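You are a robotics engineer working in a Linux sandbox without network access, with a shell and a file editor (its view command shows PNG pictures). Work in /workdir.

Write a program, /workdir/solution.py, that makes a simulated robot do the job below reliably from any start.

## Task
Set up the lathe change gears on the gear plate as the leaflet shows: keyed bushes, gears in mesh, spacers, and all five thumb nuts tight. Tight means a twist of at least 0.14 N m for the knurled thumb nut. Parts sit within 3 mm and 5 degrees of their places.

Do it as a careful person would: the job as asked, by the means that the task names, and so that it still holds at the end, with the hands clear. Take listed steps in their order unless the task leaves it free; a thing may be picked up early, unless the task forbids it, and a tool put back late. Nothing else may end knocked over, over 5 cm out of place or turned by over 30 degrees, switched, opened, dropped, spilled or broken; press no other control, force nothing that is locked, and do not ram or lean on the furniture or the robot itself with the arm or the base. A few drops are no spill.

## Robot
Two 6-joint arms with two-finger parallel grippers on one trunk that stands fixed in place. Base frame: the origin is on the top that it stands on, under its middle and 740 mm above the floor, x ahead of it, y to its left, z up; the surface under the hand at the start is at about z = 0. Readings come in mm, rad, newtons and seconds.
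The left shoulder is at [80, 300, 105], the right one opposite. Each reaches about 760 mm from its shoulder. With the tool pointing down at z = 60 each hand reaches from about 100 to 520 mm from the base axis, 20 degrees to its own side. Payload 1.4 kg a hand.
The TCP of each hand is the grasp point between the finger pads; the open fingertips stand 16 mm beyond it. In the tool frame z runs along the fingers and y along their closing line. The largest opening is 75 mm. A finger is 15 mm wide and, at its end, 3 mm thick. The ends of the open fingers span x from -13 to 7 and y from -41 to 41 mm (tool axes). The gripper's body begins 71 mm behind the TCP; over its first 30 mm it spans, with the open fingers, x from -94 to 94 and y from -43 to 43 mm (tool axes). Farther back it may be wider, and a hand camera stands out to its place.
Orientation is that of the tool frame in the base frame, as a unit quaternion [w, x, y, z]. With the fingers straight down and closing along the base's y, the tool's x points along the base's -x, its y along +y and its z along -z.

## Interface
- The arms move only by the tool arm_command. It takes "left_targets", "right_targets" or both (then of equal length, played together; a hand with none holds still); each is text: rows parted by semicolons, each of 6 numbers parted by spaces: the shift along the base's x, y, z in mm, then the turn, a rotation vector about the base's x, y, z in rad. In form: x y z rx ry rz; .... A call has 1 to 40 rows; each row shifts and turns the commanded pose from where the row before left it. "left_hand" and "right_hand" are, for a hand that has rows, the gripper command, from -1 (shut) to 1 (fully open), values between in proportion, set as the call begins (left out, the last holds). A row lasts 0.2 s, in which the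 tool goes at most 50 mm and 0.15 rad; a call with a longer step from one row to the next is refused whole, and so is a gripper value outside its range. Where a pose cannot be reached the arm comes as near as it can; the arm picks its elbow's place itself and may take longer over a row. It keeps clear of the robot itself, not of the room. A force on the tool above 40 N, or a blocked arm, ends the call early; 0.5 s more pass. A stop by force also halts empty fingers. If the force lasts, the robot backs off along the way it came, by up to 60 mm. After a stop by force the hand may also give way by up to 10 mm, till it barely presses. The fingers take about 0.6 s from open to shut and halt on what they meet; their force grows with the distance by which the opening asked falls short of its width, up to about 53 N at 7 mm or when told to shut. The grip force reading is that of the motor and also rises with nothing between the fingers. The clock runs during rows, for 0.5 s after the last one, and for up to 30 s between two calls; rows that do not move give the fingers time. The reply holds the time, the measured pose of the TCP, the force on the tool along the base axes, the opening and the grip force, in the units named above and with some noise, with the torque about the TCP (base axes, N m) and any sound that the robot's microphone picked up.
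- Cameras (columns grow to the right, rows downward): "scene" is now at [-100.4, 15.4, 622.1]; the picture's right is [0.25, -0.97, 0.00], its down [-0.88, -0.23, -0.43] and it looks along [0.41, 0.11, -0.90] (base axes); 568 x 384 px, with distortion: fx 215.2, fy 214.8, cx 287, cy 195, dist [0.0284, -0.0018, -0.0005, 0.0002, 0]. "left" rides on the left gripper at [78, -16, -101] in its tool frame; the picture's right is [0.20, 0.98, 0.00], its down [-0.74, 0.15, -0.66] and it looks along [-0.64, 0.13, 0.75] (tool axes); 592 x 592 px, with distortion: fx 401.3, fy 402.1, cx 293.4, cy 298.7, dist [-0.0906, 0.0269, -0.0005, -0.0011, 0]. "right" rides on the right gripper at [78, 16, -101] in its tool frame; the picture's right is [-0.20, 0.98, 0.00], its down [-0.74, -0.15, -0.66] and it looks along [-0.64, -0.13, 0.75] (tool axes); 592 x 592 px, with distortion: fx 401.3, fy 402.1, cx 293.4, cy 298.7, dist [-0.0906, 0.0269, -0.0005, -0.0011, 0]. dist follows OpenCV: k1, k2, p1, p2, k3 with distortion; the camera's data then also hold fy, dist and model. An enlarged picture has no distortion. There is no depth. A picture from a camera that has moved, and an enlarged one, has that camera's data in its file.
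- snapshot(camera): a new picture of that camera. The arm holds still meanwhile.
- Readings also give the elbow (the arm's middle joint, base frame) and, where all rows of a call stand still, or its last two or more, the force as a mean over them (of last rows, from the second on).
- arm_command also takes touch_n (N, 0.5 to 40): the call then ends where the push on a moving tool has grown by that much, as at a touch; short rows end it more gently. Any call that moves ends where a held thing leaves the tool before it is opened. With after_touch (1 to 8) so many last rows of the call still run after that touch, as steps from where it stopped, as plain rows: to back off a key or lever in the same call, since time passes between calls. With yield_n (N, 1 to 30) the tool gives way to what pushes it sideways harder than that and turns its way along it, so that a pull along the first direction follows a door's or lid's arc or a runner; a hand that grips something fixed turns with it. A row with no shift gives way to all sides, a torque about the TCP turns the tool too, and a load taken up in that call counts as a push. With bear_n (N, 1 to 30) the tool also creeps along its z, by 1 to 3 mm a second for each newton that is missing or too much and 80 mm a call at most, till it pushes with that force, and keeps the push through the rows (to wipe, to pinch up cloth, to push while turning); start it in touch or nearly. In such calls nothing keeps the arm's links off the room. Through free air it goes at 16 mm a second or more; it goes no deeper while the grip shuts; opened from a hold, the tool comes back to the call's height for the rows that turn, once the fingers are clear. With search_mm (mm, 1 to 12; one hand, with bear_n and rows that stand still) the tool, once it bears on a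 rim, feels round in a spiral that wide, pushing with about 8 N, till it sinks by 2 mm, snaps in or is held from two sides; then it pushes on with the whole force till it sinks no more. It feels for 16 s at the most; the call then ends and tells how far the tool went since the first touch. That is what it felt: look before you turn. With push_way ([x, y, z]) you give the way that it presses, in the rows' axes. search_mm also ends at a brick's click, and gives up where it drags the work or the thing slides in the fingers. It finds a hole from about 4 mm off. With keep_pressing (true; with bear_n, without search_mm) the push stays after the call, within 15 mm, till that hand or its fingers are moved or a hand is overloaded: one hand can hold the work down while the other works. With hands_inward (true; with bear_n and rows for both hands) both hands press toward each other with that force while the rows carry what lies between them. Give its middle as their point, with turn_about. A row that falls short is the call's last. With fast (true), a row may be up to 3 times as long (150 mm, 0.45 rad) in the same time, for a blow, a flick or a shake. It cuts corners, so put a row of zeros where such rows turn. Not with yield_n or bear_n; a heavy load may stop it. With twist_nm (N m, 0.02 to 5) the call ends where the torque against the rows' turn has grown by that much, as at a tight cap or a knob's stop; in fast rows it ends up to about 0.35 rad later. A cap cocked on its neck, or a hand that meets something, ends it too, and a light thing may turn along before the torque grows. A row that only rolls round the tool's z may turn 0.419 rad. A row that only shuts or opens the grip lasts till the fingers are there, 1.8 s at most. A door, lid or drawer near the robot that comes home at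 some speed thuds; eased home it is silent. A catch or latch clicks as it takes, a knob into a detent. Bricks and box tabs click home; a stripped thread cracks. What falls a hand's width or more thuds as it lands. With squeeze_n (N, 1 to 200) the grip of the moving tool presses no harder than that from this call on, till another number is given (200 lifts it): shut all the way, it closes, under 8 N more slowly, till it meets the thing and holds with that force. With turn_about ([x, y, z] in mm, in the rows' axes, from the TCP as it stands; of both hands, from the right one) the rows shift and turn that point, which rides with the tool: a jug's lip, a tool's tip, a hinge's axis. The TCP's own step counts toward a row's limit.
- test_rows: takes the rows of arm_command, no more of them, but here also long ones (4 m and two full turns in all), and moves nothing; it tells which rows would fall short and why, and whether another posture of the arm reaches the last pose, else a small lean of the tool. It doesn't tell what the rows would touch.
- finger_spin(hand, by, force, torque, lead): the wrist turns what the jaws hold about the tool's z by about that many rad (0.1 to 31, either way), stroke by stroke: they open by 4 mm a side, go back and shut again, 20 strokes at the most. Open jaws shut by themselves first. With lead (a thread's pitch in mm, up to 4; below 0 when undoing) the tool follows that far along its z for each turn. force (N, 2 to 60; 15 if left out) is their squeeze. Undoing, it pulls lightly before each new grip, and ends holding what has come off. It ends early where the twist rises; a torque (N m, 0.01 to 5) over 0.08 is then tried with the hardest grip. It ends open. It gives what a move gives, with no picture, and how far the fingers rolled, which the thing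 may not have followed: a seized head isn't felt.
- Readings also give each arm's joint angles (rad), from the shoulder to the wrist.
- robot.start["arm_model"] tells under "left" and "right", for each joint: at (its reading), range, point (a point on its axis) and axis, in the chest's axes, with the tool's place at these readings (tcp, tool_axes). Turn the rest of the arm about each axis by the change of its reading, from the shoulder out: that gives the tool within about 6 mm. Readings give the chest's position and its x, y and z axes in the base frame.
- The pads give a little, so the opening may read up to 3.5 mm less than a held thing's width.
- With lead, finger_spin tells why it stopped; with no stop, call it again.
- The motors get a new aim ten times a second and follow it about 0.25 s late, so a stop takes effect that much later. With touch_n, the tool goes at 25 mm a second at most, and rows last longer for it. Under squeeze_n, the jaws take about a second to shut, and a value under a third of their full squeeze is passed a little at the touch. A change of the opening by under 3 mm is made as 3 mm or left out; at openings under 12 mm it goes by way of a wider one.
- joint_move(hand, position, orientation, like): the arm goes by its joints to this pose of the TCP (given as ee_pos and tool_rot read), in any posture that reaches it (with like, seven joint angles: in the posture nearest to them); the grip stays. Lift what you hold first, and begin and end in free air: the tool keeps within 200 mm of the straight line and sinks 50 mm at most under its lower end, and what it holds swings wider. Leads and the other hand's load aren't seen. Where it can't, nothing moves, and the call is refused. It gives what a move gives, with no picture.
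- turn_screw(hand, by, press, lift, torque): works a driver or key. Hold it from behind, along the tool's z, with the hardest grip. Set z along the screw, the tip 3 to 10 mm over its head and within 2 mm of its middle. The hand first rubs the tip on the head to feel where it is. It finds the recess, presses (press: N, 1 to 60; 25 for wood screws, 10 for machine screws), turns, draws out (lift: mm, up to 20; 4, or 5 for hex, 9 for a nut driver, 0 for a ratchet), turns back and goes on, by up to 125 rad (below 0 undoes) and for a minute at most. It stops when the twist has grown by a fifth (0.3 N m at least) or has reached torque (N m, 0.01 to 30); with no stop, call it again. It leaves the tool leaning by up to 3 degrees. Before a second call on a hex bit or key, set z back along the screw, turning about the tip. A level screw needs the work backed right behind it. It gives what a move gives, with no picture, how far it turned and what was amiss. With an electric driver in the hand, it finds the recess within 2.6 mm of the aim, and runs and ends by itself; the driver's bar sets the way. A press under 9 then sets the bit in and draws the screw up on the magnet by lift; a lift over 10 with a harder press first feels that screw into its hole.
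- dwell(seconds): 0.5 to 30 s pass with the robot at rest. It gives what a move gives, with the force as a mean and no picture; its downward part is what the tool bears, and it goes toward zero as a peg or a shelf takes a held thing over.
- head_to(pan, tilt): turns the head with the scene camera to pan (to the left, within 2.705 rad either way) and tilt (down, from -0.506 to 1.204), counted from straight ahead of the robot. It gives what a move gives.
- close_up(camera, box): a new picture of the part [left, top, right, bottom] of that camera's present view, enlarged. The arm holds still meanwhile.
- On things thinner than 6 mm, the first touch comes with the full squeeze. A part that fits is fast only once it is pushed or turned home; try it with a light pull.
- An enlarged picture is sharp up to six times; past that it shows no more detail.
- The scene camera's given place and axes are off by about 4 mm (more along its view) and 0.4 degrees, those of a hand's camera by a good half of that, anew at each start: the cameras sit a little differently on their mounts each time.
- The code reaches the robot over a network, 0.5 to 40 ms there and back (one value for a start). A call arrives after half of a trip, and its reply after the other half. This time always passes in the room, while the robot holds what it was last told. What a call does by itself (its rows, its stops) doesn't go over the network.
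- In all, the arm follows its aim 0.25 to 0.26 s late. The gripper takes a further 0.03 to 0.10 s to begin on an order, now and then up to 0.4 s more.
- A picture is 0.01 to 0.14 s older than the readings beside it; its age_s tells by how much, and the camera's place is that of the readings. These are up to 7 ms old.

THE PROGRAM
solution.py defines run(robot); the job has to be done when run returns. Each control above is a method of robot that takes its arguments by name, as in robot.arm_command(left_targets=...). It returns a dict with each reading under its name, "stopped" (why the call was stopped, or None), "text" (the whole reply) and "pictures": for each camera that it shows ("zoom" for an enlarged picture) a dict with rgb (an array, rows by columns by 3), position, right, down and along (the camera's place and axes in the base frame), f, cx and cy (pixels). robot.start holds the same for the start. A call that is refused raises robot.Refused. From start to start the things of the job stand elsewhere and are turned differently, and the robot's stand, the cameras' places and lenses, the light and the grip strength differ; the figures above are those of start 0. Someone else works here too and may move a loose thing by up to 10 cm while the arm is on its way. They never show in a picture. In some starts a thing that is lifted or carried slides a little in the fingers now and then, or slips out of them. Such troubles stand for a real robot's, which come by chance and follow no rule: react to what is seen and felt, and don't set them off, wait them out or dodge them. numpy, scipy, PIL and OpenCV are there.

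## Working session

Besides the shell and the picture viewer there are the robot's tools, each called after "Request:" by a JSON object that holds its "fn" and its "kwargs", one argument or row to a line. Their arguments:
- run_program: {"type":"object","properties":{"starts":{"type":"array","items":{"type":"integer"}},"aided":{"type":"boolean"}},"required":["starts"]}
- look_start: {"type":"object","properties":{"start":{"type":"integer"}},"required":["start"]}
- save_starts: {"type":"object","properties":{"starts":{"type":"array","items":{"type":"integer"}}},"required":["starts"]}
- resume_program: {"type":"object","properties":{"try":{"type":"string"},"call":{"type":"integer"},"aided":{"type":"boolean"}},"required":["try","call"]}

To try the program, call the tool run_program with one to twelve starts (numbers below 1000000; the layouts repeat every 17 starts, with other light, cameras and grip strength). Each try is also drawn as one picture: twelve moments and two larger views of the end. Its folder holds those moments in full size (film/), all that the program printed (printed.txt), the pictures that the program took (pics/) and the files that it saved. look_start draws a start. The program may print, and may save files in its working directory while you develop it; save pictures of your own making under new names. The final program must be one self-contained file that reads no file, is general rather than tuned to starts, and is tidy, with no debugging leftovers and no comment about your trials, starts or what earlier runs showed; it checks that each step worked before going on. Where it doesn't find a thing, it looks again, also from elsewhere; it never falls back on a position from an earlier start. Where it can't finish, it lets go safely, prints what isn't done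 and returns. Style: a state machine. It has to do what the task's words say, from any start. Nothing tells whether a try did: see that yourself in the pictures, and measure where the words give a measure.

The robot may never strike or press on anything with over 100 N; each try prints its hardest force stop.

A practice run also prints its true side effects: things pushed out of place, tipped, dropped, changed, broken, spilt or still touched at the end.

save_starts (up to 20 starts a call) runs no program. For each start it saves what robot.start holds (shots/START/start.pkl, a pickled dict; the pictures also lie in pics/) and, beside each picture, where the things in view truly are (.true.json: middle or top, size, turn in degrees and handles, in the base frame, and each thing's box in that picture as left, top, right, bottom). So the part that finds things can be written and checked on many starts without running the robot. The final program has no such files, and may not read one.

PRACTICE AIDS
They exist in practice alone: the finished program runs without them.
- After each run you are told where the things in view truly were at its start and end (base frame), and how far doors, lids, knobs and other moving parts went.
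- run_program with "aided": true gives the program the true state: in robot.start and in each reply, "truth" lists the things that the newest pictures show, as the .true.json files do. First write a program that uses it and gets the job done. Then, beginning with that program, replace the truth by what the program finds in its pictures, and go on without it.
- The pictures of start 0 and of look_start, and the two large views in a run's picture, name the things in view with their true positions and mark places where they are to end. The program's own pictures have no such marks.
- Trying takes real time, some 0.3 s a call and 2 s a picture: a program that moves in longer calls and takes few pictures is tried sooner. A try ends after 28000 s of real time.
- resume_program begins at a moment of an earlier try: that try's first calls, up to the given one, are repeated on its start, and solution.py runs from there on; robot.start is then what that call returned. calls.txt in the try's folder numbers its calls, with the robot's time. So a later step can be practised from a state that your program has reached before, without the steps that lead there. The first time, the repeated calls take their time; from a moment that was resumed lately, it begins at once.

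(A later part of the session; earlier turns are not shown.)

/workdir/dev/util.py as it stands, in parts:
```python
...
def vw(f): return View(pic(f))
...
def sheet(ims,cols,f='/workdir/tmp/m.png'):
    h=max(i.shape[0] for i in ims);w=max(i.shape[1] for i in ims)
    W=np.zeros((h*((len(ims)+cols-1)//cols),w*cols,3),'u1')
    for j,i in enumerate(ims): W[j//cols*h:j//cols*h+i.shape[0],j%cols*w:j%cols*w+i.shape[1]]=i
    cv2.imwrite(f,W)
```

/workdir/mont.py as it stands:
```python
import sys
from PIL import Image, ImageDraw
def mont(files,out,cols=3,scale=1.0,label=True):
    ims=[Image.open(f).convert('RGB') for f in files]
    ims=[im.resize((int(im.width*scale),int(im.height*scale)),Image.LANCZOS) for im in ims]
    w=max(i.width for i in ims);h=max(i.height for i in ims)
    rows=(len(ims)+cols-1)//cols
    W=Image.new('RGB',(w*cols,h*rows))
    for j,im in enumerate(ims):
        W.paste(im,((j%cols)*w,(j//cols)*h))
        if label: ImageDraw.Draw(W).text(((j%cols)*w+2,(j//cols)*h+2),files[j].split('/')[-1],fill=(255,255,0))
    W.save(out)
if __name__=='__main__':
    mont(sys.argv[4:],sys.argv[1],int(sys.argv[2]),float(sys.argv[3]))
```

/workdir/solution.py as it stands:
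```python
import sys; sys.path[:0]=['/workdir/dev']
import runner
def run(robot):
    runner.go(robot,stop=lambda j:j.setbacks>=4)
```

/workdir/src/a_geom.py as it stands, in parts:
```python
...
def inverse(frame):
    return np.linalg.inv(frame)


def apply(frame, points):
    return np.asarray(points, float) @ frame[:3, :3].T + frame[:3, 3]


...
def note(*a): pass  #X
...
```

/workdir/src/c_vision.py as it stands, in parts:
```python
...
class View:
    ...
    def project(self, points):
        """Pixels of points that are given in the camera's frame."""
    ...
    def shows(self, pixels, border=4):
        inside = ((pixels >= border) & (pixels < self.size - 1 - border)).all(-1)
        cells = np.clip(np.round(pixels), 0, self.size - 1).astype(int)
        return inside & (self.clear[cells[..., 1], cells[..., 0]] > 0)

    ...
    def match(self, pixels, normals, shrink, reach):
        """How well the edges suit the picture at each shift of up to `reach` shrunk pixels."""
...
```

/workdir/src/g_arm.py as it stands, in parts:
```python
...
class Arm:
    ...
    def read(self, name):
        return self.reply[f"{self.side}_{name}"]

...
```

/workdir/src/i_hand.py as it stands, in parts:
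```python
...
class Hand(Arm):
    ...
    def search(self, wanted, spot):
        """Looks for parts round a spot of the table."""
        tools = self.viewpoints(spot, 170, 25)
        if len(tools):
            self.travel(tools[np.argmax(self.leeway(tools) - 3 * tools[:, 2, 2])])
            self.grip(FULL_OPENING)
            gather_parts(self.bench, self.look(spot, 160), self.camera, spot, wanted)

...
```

```bash
cd /workdir; cat src/k_job.py
```

```text
from j_stud import *
# ---------------------------------------------------------------- the job

DETOUR = 2.5              # the effort of setting a part down and taking it again
PATIENCE = 8              # setbacks that one step may have


@dataclass
class Plan:
    """A way to get hold of a loose part."""
    effort: float
    hand: Hand
    part: Part
    grasp: np.ndarray         # the tool's pose in the part's frame
    opening: float
    straight: bool = False    # whether the part can go on its stud as it will be held
    way: np.ndarray = None    # how far the part is slid over the table, instead of being lifted

    @property
    def tool(self):
        return self.part.pose @ self.grasp


def best_of(plans):
    return min((plan for plan in plans if np.isfinite(plan.effort)), key=lambda plan: plan.effort, default=None)


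class Job:
    """A state machine: each state is a method that gives the next state, or None at the end."""

    def __init__(self, robot):
        self.robot, self.bench = robot, Bench()
        self.head = Head(robot, self.bench)
        self.hands = self.bench.arms = [Hand(robot, side, self.bench) for side in ("left", "right")]
        self.steps = list(STEPS)
        self.hand = self.plan = None
        self.fittings = {}
        self.setbacks = self.looks = self.takes = 0
        self.state = self.find_fixtures

    def run(self):
        while self.state:
            checkpoint(self)  #D
            try:
                self.state = self.state()
            except Exception as setback:
                if not isinstance(setback, Setback): import traceback; note(traceback.format_exc())  #D
                print(f"Setback: {setback}")
                note('SETBACK', setback)  #D
                self.setbacks += 1
                self.state = self.recover if self.setbacks < PATIENCE else self.give_up
        print("Not done: " + ", ".join(map(str, self.steps)) if self.steps else "The gear train is set up.")

    # ---- helpers

    @property
    def step(self):
        return self.steps[0]

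    @property
    def wanted(self):
        return Counter(step.kind for step in self.steps)

    @property
    def missing(self):
        return self.wanted - Counter(part.kind for part in self.bench.loose)

    def use(self, hand):
        """Makes this the working hand; the other one gets out of its way."""
        for other in self.hands:
            if other is not hand:
                other.park()
        self.hand = hand
        if not hand.calibrated:
            hand.calibrate()

    def views_of_stud(self):
        """Brings the hand that is nearest to the plate to one view of the step's stud after the other."""
        stack = self.bench.stacks[self.step.stud]
        place = self.bench.plate @ (stack[0].pose if stack else self.step.place(0))
        self.use(min(self.hands, key=lambda hand: norm(hand.linkage.base - self.bench.plate[:2, 3])))
        tools = self.hand.viewpoints(raised(place, 20)[:3, 3], 52, 10)
        drawbacks = np.cos(hand_heading(tools) - yaw_of(place)) + 0.2 / self.hand.leeway(tools)
        drawbacks += 4 * abs(tools[:, 2, 2] + np.cos(0.25))
        for tool in tools[np.argsort(drawbacks)][::12]:
            self.hand.travel(raised(tool, 15 * bool(self.takes)))
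            self.hand.grip(FULL_OPENING)
            self.hand.see_plate()
            yield

    def look_behind(self):
        """Looks with the hands where the arms and the mast hide the table from the head."""
        for hand in sorted(self.hands, key=lambda hand: norm(hand.linkage.base - self.bench.plate[:2, 3])):
            base = np.r_[hand.linkage.base, 0]
            away = unit(base - MAST[-1, :3] * (0.7, 1, 0))
            for spot in (base + 150 * away, base + 330 * away, base * (0, 0.2, 0) - (100, 0, 0)):
                if self.missing:
                    self.use(hand)
                    hand.search(self.wanted, spot)

    def takings(self, part, skip=None):
        """Each hand's best plan to grip a part."""
        grasps, opening = grasps_of(part.kind), part.kind.width + FINGER_PLAY
        if part.pose[2, 3] > PLATE_TOP / 2:
            grasps = grasps[grasps[:, 2, 2] < -0.999]
        onward = {hand: self.fittings[hand].effort(grasps) for hand in self.hands}
        detour = min(efforts.min() for efforts in onward.values()) + DETOUR
        for hand in self.hands:
            efforts = hand.effort(part.pose @ grasps, opening, skip or part) + part.misgivings(grasps)
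            efforts += np.minimum(onward[hand], detour) + 0.2 * (hand is not self.hand)
            if part.kind is BUSH:
                efforts += 0.4 * np.cos(hand_heading(grasps)) + 3 * (abs(np.sin(hand_heading(grasps))) > 0.55)
            best = efforts.argmin()
            yield Plan(efforts[best], hand, part, grasps[best], opening, onward[hand][best] < detour)

    def drags(self, part):
        """Plans to slide a part to where it can be gripped. The steeper the finger, the better it hooks."""
        kind, presses = part.kind, presses_of(part.kind)
        rim = at_height(at_height(ring(kind.radius - 2, 12), 3), 2)
        for way in at_height(np.vstack([ring(length, 12) for length in (40, 100)]), 0):
            places = np.array([shifted(part.pose, share * way) for share in np.linspace(0, 1, 7)])
            rooms = self.bench.room(carried(places, rim), part)
            clear = rooms.min() >= min(rooms[0] - 1, 4) and self.bench.on_table(places[-1:, :3, 3], 0)[0]
            if clear and (taking := best_of(self.takings(Part(kind, places[-1]), part))):
                for hand in self.hands:
                    efforts = np.max([hand.effort(place @ presses, PRESS_OPENING, part) for place in places[::2]], 0)
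                    efforts += taking.effort + part.misgivings(presses) + 25 * (1 + presses[:, 2, 2])
                    yield Plan(efforts.min(), hand, part, presses[efforts.argmin()], PRESS_OPENING, way=way)

    def free_place(self):
        """A place on the table for the held part, from where it can go straight on its stud."""
        hand, kind = self.hand, self.hand.held.kind
        spots = at_height(grid(np.arange(0, 520, 20), np.arange(-520, 520, 20)), 0)
        room = self.bench.room(at_height(spots + 5 * UP, kind.radius)[:, None])
        reaches = {other: abs(norm(spots[:, :2] - other.linkage.base, axis=1) - 300) / 100 for other in self.hands}
        builder = min(self.hands, key=lambda other: self.fittings[other].effort(grasps_of(kind)).min())
        drawbacks = reaches[hand] ** 2 + reaches[builder] ** 2 + 60 / np.clip(room, 1, 60)
        drawbacks[(room < 14) | ~self.bench.on_table(spots, kind.radius)] = np.inf
        for spot in spots[np.argsort(drawbacks)][:min(np.isfinite(drawbacks).sum(), 120):3]:
            places = np.array([upright(*spot, yaw) for yaw in ALL_ROUND[::3]])
            efforts = hand.effort(places @ inverse(hand.hold), kind.width + FINGER_PLAY)
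            for place in places[np.argsort(efforts)][:np.isfinite(efforts).sum()]:
                plan = best_of(self.takings(Part(kind, place)))
                if plan and plan.straight:
                    return place
        raise Setback(f"there is no free place for the {kind.name}")

    # ---- states

    def find_fixtures(self):
        for pan in (0.0, 0.6, -0.6, 1.2, -1.2):
            if self.head.find_fixtures():
                return self.clear_view
            self.head.turn(pan, 1.0)
        print("The gear plate or the leaflet is not to be seen.")
        return None

    def clear_view(self):
        for hand in self.hands:
            hand.park()
        self.head.calibrate()
        return self.survey

    def survey(self):
        """Seeks the parts that are still needed and whose places aren't known."""
        near = (self.plan.part.pose if self.plan else self.bench.plate)[:3, 3]
        for aside in (None, 1.7, -1.7):
            if self.missing:
                for hand in self.hands:
                    hand.park(2.2 if aside is None else 1.5)
                self.head.search(self.wanted, near, aside)
            if aside is None:
                self.look_behind()
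        if self.missing[self.step.kind] == self.wanted[self.step.kind]:
            raise Setback(f"no {self.step.kind.name} is to be seen")
        return self.begin_step

    def begin_step(self):
        self.fittings = {hand: Fitting(hand, self.step) for hand in self.hands}
        self.looks = 0
        return self.choose if self.step.kind in (BUSH, NUT) else self.read_key

    def read_key(self):
        """Looks which way the key of the step's bush points."""
        bush = self.bench.stacks[self.step.stud][0]
        for _ in self.views_of_stud():
            seen = self.hand.see_placed(bush, with_key=True)
            if seen is not None:
                note(' key', wrap(yaw_of(seen) - yaw_of(bush.pose)) / DEG, wrap(yaw_of(seen) - yaw_of(self.bench.stacks[self.step.stud][-1].pose)) / DEG)  #D
                bush.pose = upright(*bush.pose[:3, 3], yaw_of(seen))
                return self.choose
        raise Setback(f"the key on stud {self.step.stud + 1} doesn't show")

    def choose(self):
        """Picks the part, the hand and the grasp."""
        parts = [part for part in self.bench.loose if part.kind is self.step.kind]
        if not parts:
            return self.survey
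        self.plan = (best_of(plan for part in parts for plan in self.takings(part))
                     or best_of(plan for part in parts for plan in self.drags(part)))
        if not self.plan:
            raise Setback(f"no {self.step.kind.name} is within reach")
        p = self.plan; note(' choice', p.hand.side, '%.1f' % p.effort, p.straight, p.way, p.part.pose[:3, 3], p.hand.linkage.angles(p.tool), 'tilt %.2f' % np.arccos(-p.grasp[2, 2]))  #D
        self.use(self.plan.hand)
        return self.approach

    def approach(self):
        """Goes above the part and looks how it really lies."""
        hand, plan, part = self.hand, self.plan, self.plan.part
        part.tried.append(plan.tool)
        hand.travel(drawn_back(plan.tool, HOVER))
        hand.grip(plan.opening)
        place = hand.see_loose(part)
        if place is None:
            return self.forget
        change = offset(place, part.pose)
        part.pose = upright(*place[:3, 3], yaw_of(place))
        self.looks += 1
        if self.looks > 12:
            raise Setback(f"there is no good way to take the {part.kind.name}")
        if (norm(change[:2]) > 6 or abs(change[5]) > 6 * DEG
                or np.isinf(hand.effort(plan.tool[None], plan.opening, part)[0])):
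            part.tried.pop()
            return self.choose
        if not hand.can_reach(plan.tool):
            return self.choose
        return self.take if plan.way is None else self.drag

    def drag(self):
        self.hand.drag(self.plan.part, self.plan.grasp, self.plan.way)
        return self.choose

    def forget(self):
        self.bench.loose.remove(self.plan.part)
        raise Setback(f"the {self.step.kind.name} is not where it was")

    def take(self):
        self.takes += 1
        if self.takes > 2 * PATIENCE:
            return self.give_up
        if not self.hand.take(self.plan.part, self.plan.grasp):
            return self.forget
        self.hand.see_held()
        fits = np.isfinite(self.fittings[self.hand].effort(inverse(self.hand.hold)[None])[0])
        return self.put_on if self.plan.straight and fits else self.set_aside

    def set_aside(self):
        place = self.free_place()
        note(' aside', place[:3, 3])  #D
        self.hand.put_down(place)
        return self.choose

    def put_on(self):
        fitting = self.fittings[self.hand]
        fitting.put_on()
        if self.step.kind is NUT:
            return self.screw_down
        if self.step.seat == UPPER and self.steps[1].mate == self.step.stud:
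            fitting.turn_for(self.steps[1])
        return self.release

    def screw_down(self):
        self.fittings[self.hand].screw_down()
        return self.release

    def release(self):
        self.hand.let_go()
        self.hand.grip(FULL_OPENING)
        self.hand.see_plate()
        return self.check

    def check(self):
        """Looks whether the step's part is on its stud, and whether it is home."""
        hand, step, fitting = self.hand, self.step, self.fittings[self.hand]
        sights = (hand.see_placed(Part(step.kind, step.place(fitting.yaw, height)), 6, lean)
                  for lean in (0.01, 0.15) for height in np.arange(step.seat, STUD_TOP, 8))
        seen = next((sight for sight in sights if sight is not None), None)
        if seen is None:
            return self.survey
        note('PLACED', step, deg(offset(seen, step.place(fitting.yaw))))  #D
        miss = offset(seen, step.place(0))
        if step.kind is NUT and norm(miss[:2]) < 2.5 and lean_of(seen) < 5 * DEG and (miss[2] > 2 or not fitting.tight):
            fitting.take_up_again(seen[2, 3])
            return self.screw_down
        if norm(miss[:2]) > 2.5 or abs(miss[2]) > 2:
            self.bench.loose.append(Part(step.kind, hand.plate @ seen))
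            raise Setback(f"the {step} is not home")
        stack = self.bench.stacks[step.stud]
        stack.append(Part(step.kind, step.place(yaw_of(seen))))
        if step.kind.keyed:
            stack[0].pose = step.place(yaw_of(seen), PLATE_TOP)
        self.steps.pop(0)
        self.setbacks = self.takes = 0
        return self.begin_step if self.steps else self.retire

    def recover(self):
        """Frees the working hand, and finds out what has become of the step's part."""
        if self.hand is None:
            return self.clear_view
        self.hand.back_off()
        if self.hand.held:
            self.hand.put_down(self.free_place())
        if self.missing[self.step.kind] and self.takes:
            next(self.views_of_stud())
            return self.check
        return self.survey

    def give_up(self):
        """Lets go of what is held as gently as can still be done."""
        hand = self.hand or self.hands[0]
        with suppress(Exception):
            hand.back_off()
        with suppress(Exception):
            if hand.held:
                hand.put_down(self.free_place())
        with suppress(Exception):
            if hand.held:
                hand.play(hand.line(raised(hand.tool, -hand.tool[2, 3]), 4), touch_n=10)
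                hand.let_go()
        return self.retire

    def retire(self):
        for hand in self.hands:
            with suppress(Exception):
                hand.park()
        return None


def run(robot):
    Job(robot).run()
```

```bash
cd /workdir; cat > dev/build.py <<'E'
import glob,re,sys
out=[]
for f in sorted(glob.glob('/workdir/src/?_*.py')):
    lines=[l for l in open(f).read().rstrip('\n').split('\n') if not re.match(r'from [a-z]_\w+ import \*',l) and not re.search(r'#[DX]$',l)]
    out.append('\n'.join(lines).strip('\n'))
text='\n\n\n'.join(out)+'\n'
dst=sys.argv[1] if len(sys.argv)>1 else '/workdir/solution.py'
open(dst,'w').write(text)
compile(text,dst,'exec')
print(dst,len(text.split('\n')),'lines; longest',max(map(len,text.split('\n'))))
for w in('note(','checkpoint','deg('):
    assert w not in text,w
E
cp solution.py dev/stub.py; python dev/build.py tmp/sol.py; python -m pyflakes tmp/sol.py 2>&1 | head; for s in 19 21 33; do echo == $s; grep -n "SETBACK" runs/025_start$s/log.txt; done; grep -n SETBACK runs/025_start2[046]/log.txt; nproc; free -g
```

```text
tmp/sol.py 2088 lines; longest 125
python3.13: No module named pyflakes
== 19
411:[435 714s] SETBACK the gear 27 is not where it was
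1108:[1268 2253s] SETBACK the right arm did not get through: stopped in row 6 (right hand): the held thing left the tool; the commanded pose is now the measured one
1220:[1584 2699s] SETBACK no thumb nut is to be seen
1223:[1669 2774s] SETBACK no thumb nut is to be seen
1226:[1754 2849s] SETBACK no thumb nut is to be seen
1229:[1839 2923s] SETBACK no thumb nut is to be seen
== 21
44:[65 59s] SETBACK the keyed bush is not where it was
352:[378 597s] SETBACK the gear 22 is not where it was
381:[405 647s] SETBACK the gear 22 doesn't show in the fingers
1084:[1254 2230s] SETBACK the left arm did not get through: stopped in row 6 (left hand): the held thing left the tool; the commanded pose is now the measured one
1191:[1582 2674s] SETBACK no thumb nut is to be seen
1194:[1674 2755s] SETBACK no thumb nut is to be seen
1197:[1766 2834s] SETBACK no thumb nut is to be seen
1200:[1858 2911s] SETBACK no thumb nut is to be seen
== 33
1026:[1209 2184s] SETBACK the left arm did not get through: stopped in row 6 (left hand): the held thing left the tool; the commanded pose is now the measured one
runs/025_start20/log.txt:391:[434 724s] SETBACK the left arm finds no free way
runs/025_start20/log.txt:393:[436 731s] SETBACK the left arm finds no free way
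runs/025_start20/log.txt:395:[438 736s] SETBACK the left arm finds no free way
runs/025_start20/log.txt:397:[440 741s] SETBACK the left arm finds no free way
runs/025_start24/log.txt:335:[359 617s] SETBACK the left arm did not get through: out of reach
2
               total        used        free      shared  buff/cache   available
Mem:               3           0           3           0           0           3
Swap:              0           0           0
```

```bash
cd /workdir; ./lg 025_start19 1235 36; echo; ./lg 025_start21 1228 30; echo; ./lg 025_start33 1185 40
```

```text
[1236 2202s] stroke None 3.59 h 50.1 tq 0.110 22.8 [-0.26 0.35 0.22 -0.16 0.52 -0. ]
[1241 2209s] see nut sh 0.95 lk 0.52 key 0.00 152 [-1.01 0.86 0.03 1.02 0.44 4.43]
[1241 2209s] nut at [-1.32 -0.1 50.13]
[1244 2217s] ! arm_command ['stopped in row 17 (right hand): the torque grew by the amount asked; the commanded pose is now the measured one'] stopped in row 17
[1244 2217s] stroke stopped in row 17 (right hand): the torque grew by the amount asked; the commanded pose is now the measured one 2.21 h 49.7 tq -0.140 21.3 [
[1245 2218s] tighten -0.05 tq 0.290 0.11 21.3
[1246 2219s] tighten -0.15 tq 0.300 0.11 21.3
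[1247 2220s] tighten -0.20 tq 0.680 0.11 21.4
[1247 2220s] == release nut on stud 3 t2408 c97 m282
[1253 2228s] plate 0.76 304 [0.08 0.45 0.51 0.25 0.07 -0.03]
[1253 2228s] == check nut on stud 3 t2415 c97 m282
[1254 2228s] see nut sh 0.88 lk 0.64 key 0.00 154 [0.26 0.01 0.5 -0.16 -0.55 -0.11]
[1254 2228s] PLACED nut on stud 3 [0.18 0.19 0.5 0.27 -0.51 -0.11]
[1254 2228s] == begin_step nut on stud 4 t2416 c97 m282
[1254 2228s] == choose nut on stud 4 t2416 c97 m282
[1254 2228s] choice right 8.2 False None [556. -145.91 0. ] [0.34 0.8 0.9 1.05 -0.23 0.52] tilt 0.45
[1254 2228s] == approach nut on stud 4 t2416 c97 m282
[1257 2231s] see nut sh 0.90 lk 0.61 key 0.00 150 [2.12 -1.75 0.76 -0.22 -0.46 0.45]
[1258 2231s] == take nut on stud 4 t2419 c98 m282
[1260 2235s] see nut sh 0.84 lk 0.49 key 0.00 144 [-1.71 1.69 0.7 -0.22 0.53 0.58]
[1266 2250s] at grasp [-0.8 0.44 0.31 -0.34 0.1 -0.27]
[1267 2251s] gripped 22.5 57.2
[1268 2253s] ! arm_command ['stopped in row 6 (right hand): the held thing left the tool; the commanded pose is now the measured one'] stopped in row 6 (right h
[1268 2253s] SETBACK the right arm did not get through: stopped in row 6 (right hand): the held thing left the tool; the commanded pose is now the measured one
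[1268 2253s] == recover nut on stud 4 t2433 c98 m282
[1273 2262s] plate 0.86 229 [0.05 0.07 -0.5 -0.01 -0.35 0.06]
[1273 2262s] == check nut on stud 4 t2439 c98 m282
[1274 2262s] see nut sh 0.27 lk 0.06 key 0.00 150 [0.71 -0.71 6.13 -2.04 -1.51 0.13]
[1275 2262s] see nut sh 0.23 lk 0.08 key 0.00 151 [-3.46 2.6 1.78 -0.47 0.97 3.06]
[1276 2262s] see nut sh 0.29 lk 0.14 key 0.00 156 [10.92 -9.74 -14.95 -11.89 -12.93 -1.8 ]
[1277 2262s] see nut sh 0.28 lk 0.13 key 0.00 136 [2.24 -0.46 5.2 8.61 8.72 5.6 ]
[1277 2262s] == survey nut on stud 4 t2443 c99 m282
[1359 2333s] == begin_step nut on stud 4 t2524 c115 m282
[1359 2333s] == choose nut on stud 4 t2524 c115 m282
[1359 2333s] choice right 8.8 False None [620.37 -375.77 0. ] [-0.13 0.81 0.94 0.8 -0.04 0.06] tilt 0.60
[1360 2338s] == approach nut on stud 4 t2526 c115 m282

[1229 2180s] see nut sh 0.85 lk 0.61 key 0.00 158 [1.28 0.47 -3.31 -0.5 0.41 -0.21]
[1231 2185s] at grasp [0.35 -0.65 0.29 -0.12 -0.09 -0.17]
[1232 2186s] gripped 22.6 56.0
[1234 2188s] see nut sh 0.92 lk 0.46 key 0.00 118 [0.14 -0.36 1.89 0.84 -1.18 -0.18]
[1234 2188s] == set_aside nut on stud 4 t2342 c104 m284
[1234 2188s] aside [140. 0. 0.]
[1237 2197s] down 6 -2.376501902612901
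[1241 2204s] == choose nut on stud 4 t2356 c104 m284
[1241 2204s] choice left 3.6 True None [140. 0. 0.] [-1.17 0.2 1.8 1.14 0. -1.7 ] tilt 0.00
[1242 2210s] == approach nut on stud 4 t2360 c105 m284
[1245 2217s] see nut sh 0.85 lk 0.59 key 0.00 156 [0.02 2.43 -0.86 1.57 -1.38 0.01]
[1246 2217s] == take nut on stud 4 t2365 c105 m284
[1248 2221s] see nut sh 0.86 lk 0.58 key 0.00 152 [0.31 0.11 0. -0.42 1.26 0.09]
[1250 2225s] at grasp [0.52 -0.66 0.66 -0.07 0.06 0.4 ]
[1251 2226s] gripped 22.6 56.0
[1253 2228s] see nut sh 0.92 lk 0.47 key 0.00 116 [-0.06 0.12 0.29 -1.11 1.12 -0.54]
[1253 2228s] == put_on nut on stud 4 t2372 c105 m284
[1254 2230s] ! arm_command ['stopped in row 6 (left hand): the held thing left the tool; the commanded pose is now the measured one'] stopped in row 6 (left han
[1254 2230s] SETBACK the left arm did not get through: stopped in row 6 (left hand): the held thing left the tool; the commanded pose is now the measured one
[1254 2230s] == recover nut on stud 4 t2374 c105 m284
[1259 2235s] plate 0.76 273 [-0.7 0.34 -0.06 0.03 0.28 -0.19]
[1259 2235s] == check nut on stud 4 t2378 c106 m284
[1260 2235s] see nut sh 0.28 lk 0.08 key 0.00 152 [-5.55 3.65 4.28 1.52 -0.14 1.55]
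[1261 2235s] see nut sh 0.40 lk 0.11 key 0.00 153 [1.52 5.92 -1.1 1.03 -1.34 2.65]
[1262 2235s] see nut sh 0.43 lk 0.11 key 0.00 150 [1.42 7.74 1.82 -5.58 2.88 3.73]
[1263 2235s] see nut sh 0.44 lk 0.12 key 0.00 152 [4.18 7.16 -2.82 0.96 -4.77 2.39]
[1263 2235s] == survey nut on stud 4 t2383 c107 m284
[1353 2308s] == begin_step nut on stud 4 t2472 c126 m284
[1353 2308s] == choose nut on stud 4 t2472 c126 m284
[1353 2308s] choice left 7.0 False None [140.63 249. 0. ] [-0.2 -0.35 2.34 1.29 -0.07 -0.5 ] tilt 0.15

[1186 2128s] at grasp [-0.02 0.51 0.5 -0.09 0.13 -0.02]
[1187 2129s] gripped 21.5 51.4
[1189 2131s] see nut sh 0.93 lk 0.41 key 0.00 113 [-1.27 -0.33 0.03 -0.48 1.24 -5.58]
[1189 2131s] == set_aside nut on stud 5 t2220 c84 m243
[1189 2131s] aside [140. 0. 0.]
[1192 2145s] down 6 -2.2875708009762015
[1196 2151s] == choose nut on stud 5 t2238 c84 m243
[1196 2151s] choice left 3.6 True None [140. 0. 0.] [-1.17 0.2 1.8 1.14 0. -1.7 ] tilt 0.00
[1197 2160s] == approach nut on stud 5 t2244 c85 m243
[1200 2168s] see nut sh 0.81 lk 0.62 key 0.00 155 [2.63 1.86 -1.04 0.74 -1.99 -0.97]
[1201 2168s] == take nut on stud 5 t2250 c85 m243
[1203 2171s] see nut sh 0.85 lk 0.52 key 0.00 152 [-0.36 -0.49 1.42 0.39 -1.67 -0.34]
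[1207 2181s] at grasp [0.17 0.1 -0.2 0.01 -0.04 0.26]
[1208 2182s] gripped 21.9 51.1
[1209 2184s] ! arm_command ['stopped in row 6 (left hand): the held thing left the tool; the commanded pose is now the measured one'] stopped in row 6 (left han
[1209 2184s] SETBACK the left arm did not get through: stopped in row 6 (left hand): the held thing left the tool; the commanded pose is now the measured one
[1209 2184s] == recover nut on stud 5 t2261 c85 m243
[1214 2193s] plate 0.79 404 [-0.31 0.06 -0.15 -0. -0.01 -0.06]
[1214 2193s] == check nut on stud 5 t2267 c85 m243
[1215 2193s] see nut sh 0.38 lk 0.19 key 0.00 151 [2.11 2.21 2.52 -1.16 -1.15 2.85]
[1216 2193s] see nut sh 0.38 lk 0.18 key 0.00 151 [2.48 2.28 -5.66 0.99 0.76 0.55]
[1217 2193s] see nut sh 0.43 lk 0.21 key 0.00 139 [3.14 4.33 -3.92 3.2 14.13 2.62]
[1218 2193s] see nut sh 0.41 lk 0.15 key 0.00 137 [-0.25 4.74 -9.1 2.44 16.31 -1.02]
[1218 2193s] == survey nut on stud 5 t2272 c87 m243
[1225 2201s] == begin_step nut on stud 5 t2279 c88 m243
[1225 2201s] == choose nut on stud 5 t2279 c88 m243
[1225 2201s] choice left 3.4 True None [138.7 0.72 0. ] [-1.18 0.19 1.81 1.14 0. -1.73] tilt 0.00
[1225 2201s] == approach nut on stud 5 t2279 c88 m243
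[1228 2208s] see nut sh 0.81 lk 0.63 key 0.00 156 [-0.26 0.59 -1.26 0.74 -2.05 0.09]
[1229 2208s] == take nut on stud 5 t2285 c88 m243
[1231 2212s] see nut sh 0.84 lk 0.51 key 0.00 153 [-0.58 -0.31 1.36 -0.09 -2.14 -0.65]
[1233 2216s] at grasp [0.01 0.67 0.28 0.01 0.01 0.11]
[1234 2217s] gripped 21.5 50.8
[1236 2219s] see nut sh 0.93 lk 0.43 key 0.00 111 [-0.13 0.09 0.25 0.87 -1.45 1.63]
[1236 2219s] == put_on nut on stud 5 t2294 c89 m243
[1240 2227s] see nut sh 0.95 lk 0.43 key 0.00 110 [0.03 -0.08 0.06 -0.14 -0.24 0.18]
[1241 2227s] plate 0.80 369 [-0.04 -0.34 -0.03 0.01 0. 0.11]
[1241 2227s] align 64.6 [-0.08 0.38 0.62 0.31 0.05 0.01]
[1242 2229s] lower 59.2 [0.16 1.44 60.41 0.21 0.06 0.17] [0.4, -0.2, -0.3]
[1243 2231s] lower 53.0 [-0.3 -0.01 56.86 0.27 0.29 0.03] [0.5, 1.0, 2.4]
```

```bash
cd /workdir; grep -l "left the tool" runs/*/log.txt; ls runs/025_start19 runs/025_start19/film; grep -n -A0 "left the tool" runs/025_start19/replies.txt | cut -c1-1200; sed -n '1266,1271p' runs/025_start19/calls.txt | cut -c1-400; cat dev/rec.py; cat dev/off.py; cat dev/util.py; cat dev/ed.py; du -sh runs; df -h /workdir | tail -1
```

```text
runs/011_start0/log.txt
runs/024_start17/log.txt
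runs/025_start19/log.txt
runs/025_start21/log.txt
runs/025_start33/log.txt
runs/025_start19:
calls.txt
film
film.png
locates.pkl
log.txt
pics
printed.txt
replies.txt
solution.py
src
st

runs/025_start19/film:
00_0s.png
01_130s.png
02_636s.png
03_1195s.png
04_2010s.png
05_2333s.png
06_2652s.png
07_2774s.png
08_2798s.png
09_2849s.png
10_2876s.png
11_2927s.png
21672:stopped in row 6 (right hand): the held thing left the tool; the commanded pose is now the measured one
1266 2249.8 s arm_command
1267 2250.7 s arm_command
1268 2253.2 s arm_command
1269 2253.9 s arm_command
1270 2259.0 s arm_command
1271 2260.8 s arm_command
import pickle,time,numpy as np
np.set_printoptions(precision=2,suppress=True,linewidth=200)
class Spy:
    """records calls; passes through"""
    def __init__(s,robot):
        s._r=robot;s.start=robot.start;s.Refused=robot.Refused;s.n=0;s.pics=0;s.f=open('log.txt','w');s.calls=open('replies.txt','w');s.clock=0
    def P(s,*a): print('[%d %.0fs]'%(s.n,s.clock),*a,file=s.f,flush=True)
    def __getattr__(s,name):
        def f(**k):
            s.n+=1;s.pics+=name in('snapshot','close_up');r=getattr(s._r,name)(**k);s.clock=r.get('clock',s.clock)
            print('==',s.n,name,{a:(b if len(str(b))<60 else str(b)[:40]+'..%d'%(str(b).count(';')+1)) for a,b in k.items()},'\n'+r['text'],file=s.calls,flush=True)
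            extra=[l for l in r['text'].split('\n') if not l.startswith(('clock','left_','right_','chest','head pan','left joints allow','right joints allow','taken','every row is in')) and 'times; it has' not in l]
            if extra or r['stopped']: s.P('   !',name,extra,r['stopped'])
            return r
        return f
from util import *
os.chdir('/workdir')
import runner
from k_job import *
class S:
    def P(s,*a): print(*a)
runner.spy=S()
def ld(p,robot=None): return runner.load('/workdir/runs/'+p,robot)
import sys,json,pickle,glob,os,time
sys.path[:0]=['/workdir/src','/workdir/dev']
from c_vision import *
np.set_printoptions(precision=2,suppress=True,linewidth=200)
I=np.eye(4)
def deg(x): return np.r_[x[:3],x[3:]/DEG]
def pic(f):
    p=json.load(open(f[:-4]+'.json'));p['rgb']=cv2.imread(f)[:,:,::-1];return p
def vw(f): return View(pic(f))
def start(i): return pickle.load(open(f'/workdir/shots/{i}/start.pkl','rb'))
def canvas(view,k=2): return cv2.resize((255*(view.rgb[:,:,::-1]/255.)**.7).astype('u1'),None,fx=k,fy=k,interpolation=cv2.INTER_CUBIC)
def dots(im,u,k=2,col=(0,0,255),r=14):
    for a in u: cv2.circle(im,tuple(np.round(((a+.5)*k-.5)*16).astype(int)),r,col,-1,cv2.LINE_AA,4)
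    return im
def draw(view,group,frame,blockers=(),k=2,col=(0,0,255),im=None):
    if im is None: im=canvas(view,k)
    P,W,M=visible_edges(group,frame,blockers);u=view.project(apply(frame,P))
    return dots(im,u[view.shows(u)],k,col)
def sheet(ims,cols,f='/workdir/tmp/m.png'):
    h=max(i.shape[0] for i in ims);w=max(i.shape[1] for i in ims)
    W=np.zeros((h*((len(ims)+cols-1)//cols),w*cols,3),'u1')
    for j,i in enumerate(ims): W[j//cols*h:j//cols*h+i.shape[0],j%cols*w:j%cols*w+i.shape[1]]=i
    cv2.imwrite(f,W)
def sub(f,*pairs):
    p='/workdir/src/'+f;s=open(p).read()
    for a,b in zip(pairs[::2],pairs[1::2]):
        if isinstance(a,tuple):
            assert s.count(a[0])==1,(f,a[0],s.count(a[0]));i=s.index(a[0]);j=s.index(a[1],i) if a[1] else len(s);s=s[:i]+b+s[j:]
        else:
            assert s.count(a)==1,(f,a,s.count(a));s=s.replace(a,b)
    open(p,'w').write(s)
2.4G	runs
/dev/vda        252G  3.8G   78G   5% /
```

```bash
cd /workdir; sed -n '21640,21700p' runs/025_start19/replies.txt | grep -v "^left_\|chest\|head" | cut -c1-200; grep -n "left the tool" runs/011_start0/log.txt runs/024_start17/log.txt | cut -c1-200; ls runs; python mont.py tmp/m.png 2 1.3 runs/025_start19/film/11_2927s.png runs/025_start21/film/11*.png
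```

```text
right_mean force: [-4.22, -1.53, -0.34]
right_moment: [0.02, -0.05, 0.01]
right_grip_width: 22.5
right_grasp_force: 57.2
right_joint angles: [0.332, 0.798, 0.0, 1.131, 0.819, 1.777, 0.503]
right_elbow: [258.0, -231.9, 288.9]
right joints allow a turn about the tool's z of: [1.571, -2.618]
== 1268 arm_command {'right_targets': '-2.18037 0.40400 7.49215 0.00062 -0.0001..6'} 
clock: 2253.2
right_ee_pos: [538.0, -146.3, 52.6]
right_tool_rot: [0.208, 0.1, 0.973, -0.017]
right_wrist_force: [0.0, -0.5, -0.2]
right_moment: [0.0, 0.02, 0.02]
right_grip_width: 0.0
right_grasp_force: 43.9
right_joint angles: [0.337, 0.742, 0.0, 1.101, 0.927, 1.775, 0.504]
right_elbow: [246.9, -233.9, 300.0]
right joints allow a turn about the tool's z of: [1.571, -2.618]
stopped in row 6 (right hand): the held thing left the tool; the commanded pose is now the measured one
== 1269 arm_command {'right_targets': '0.00000 0.00000 0.00000 0.00000 0.00000 0.00000', 'squeeze_n': 200, 'right_hand': -0.7333333333333334} 
clock: 2253.9
right_ee_pos: [538.0, -146.4, 52.6]
right_tool_rot: [0.208, 0.101, 0.973, -0.017]
right_wrist_force: [-0.9, -0.9, -1.3]
right_mean force: [-0.95, -0.2, -0.5]
right_moment: [0.0, 0.01, 0.0]
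right_grip_width: 10.0
right_grasp_force: 0.1
right_joint angles: [0.337, 0.742, 0.0, 1.101, 0.927, 1.775, 0.504]
right_elbow: [246.9, -233.9, 300.0]
right joints allow a turn about the tool's z of: [1.571, -2.618]
== 1270 arm_command {'right_targets': '0.39633 -1.74025 -2.13224 0.00148 0.0173..23'} 
clock: 2259.0
runs/011_start0/log.txt:57:[80 386s]    ! arm_command ['stopped in row 21 (left hand): the held thing left the tool; the commanded pose is now the measured one'] stopped in row 21 (left hand): the hel
runs/024_start17/log.txt:128:[212 328s]    ! arm_command ['stopped in row 4 (left hand): the held thing left the tool; the commanded pose is now the measured one'] stopped in row 4 (left hand): the he
runs/024_start17/log.txt:129:[212 328s] SETBACK the left arm did not get through: stopped in row 4 (left hand): the held thing left the tool; the commanded pose is now the measured one
002_start0
003_start0
004_start0
005_start0
006_start0
007_start0
007_start1
008_start0
009_start0
010_start0
011_start0
012_start0
013_start0
014_start0
015_start10
015_start13
015_start16
015_start2
015_start3
015_start4
015_start7
015_start9
016_start0
017_start0
017_start3
018_start18
018_start20
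018_start24
018_start26
018_start33
019_start2
020_start2
021_start19
021_start21
021_start22
021_start28
022_start19
022_start21
023_start17
023_start19
023_start21
024_start17
025_start19
025_start20
025_start21
025_start24
025_start26
025_start33
```

View /workdir/tmp/m.png

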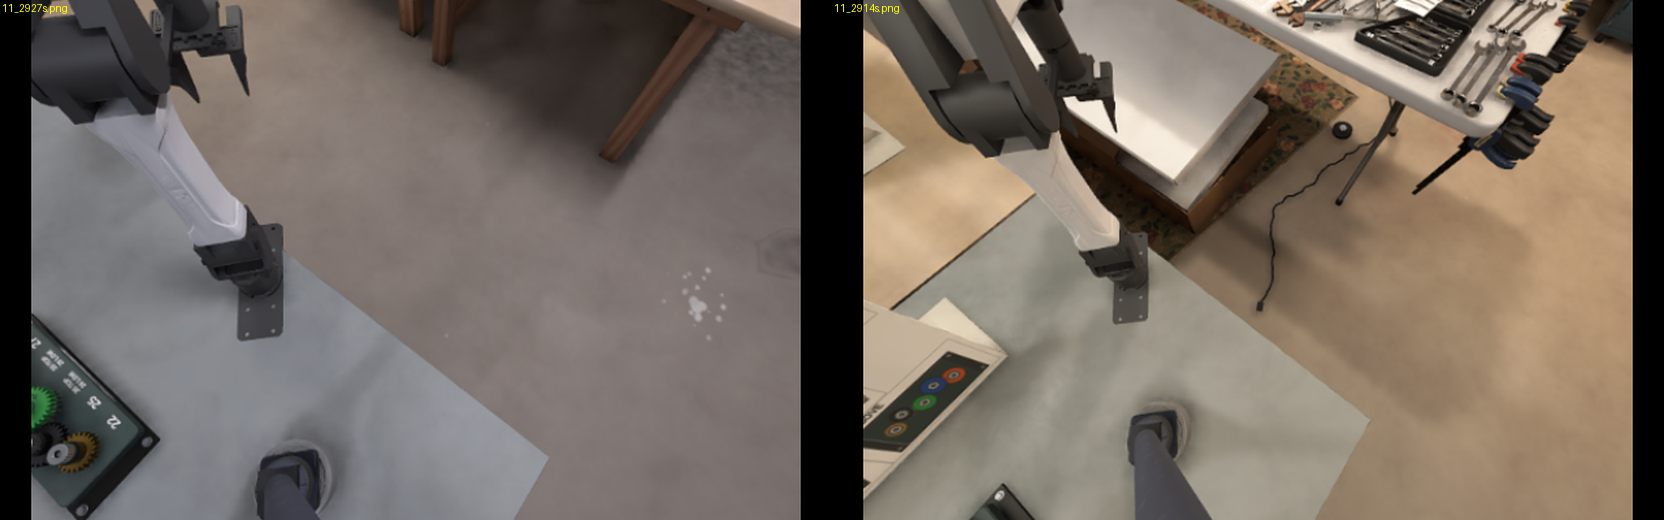

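```bash
cd /workdir; ls runs/025_start19/pics | tail -3; ls runs/025_start19/pics | wc -l; cat > tmp/a.py <<'E'
import sys; sys.path.insert(0,'/workdir/dev')
from off import *
ims=[]
for run,p in (('025_start19',(532,-161,11)),('025_start21',(286,86,33))):
    fs=sorted(glob.glob(f'runs/{run}/pics/*zoom.png'),key=lambda f:int(os.path.basename(f).split('_')[0]))[-90:]
    n=0
    for f in fs:
        v=vw(f);q=apply(inverse(v.pose),p);u=v.project(q)
        if q[2]>0 and v.shows(u,40):
            print(f,u,v.focal[0]/q[2],v.size)
            if n<4:
                x,y=u.astype(int);c=v.rgb[max(y-60,0):y+60,max(x-60,0):x+60,::-1]
                ims.append(cv2.resize(c,None,fx=3,fy=3,interpolation=cv2.INTER_CUBIC));n+=1
sheet(ims,4)
E
python tmp/a.py
```

```text
984_zoom.png
993_zoom.json
993_zoom.png
1362
runs/025_start19/pics/1842_zoom.png [166.22 138.59] 1.2657994600850206 [568 383]
runs/025_start19/pics/1846_zoom.png [243.33 314.62] 1.4748459722970002 [568 383]
runs/025_start19/pics/1848_zoom.png [419.02 167.43] 1.2783872674854972 [568 383]
runs/025_start19/pics/1852_zoom.png [488.76 338.18] 1.4406596836520678 [568 383]
runs/025_start21/pics/1850_zoom.png [436.35 201.55] 1.3881958676677348 [568 383]
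runs/025_start21/pics/1852_zoom.png [183.77 222.33] 1.3635777403102103 [568 383]
runs/025_start21/pics/1901_zoom.png [437.97 171.88] 1.0670714383726105 [568 383]
runs/025_start21/pics/1902_zoom.png [363.31 321.35] 1.1825143014848307 [568 383]
runs/025_start21/pics/1904_zoom.png [399.28 208.61] 0.8908611143285498 [568 383]
```

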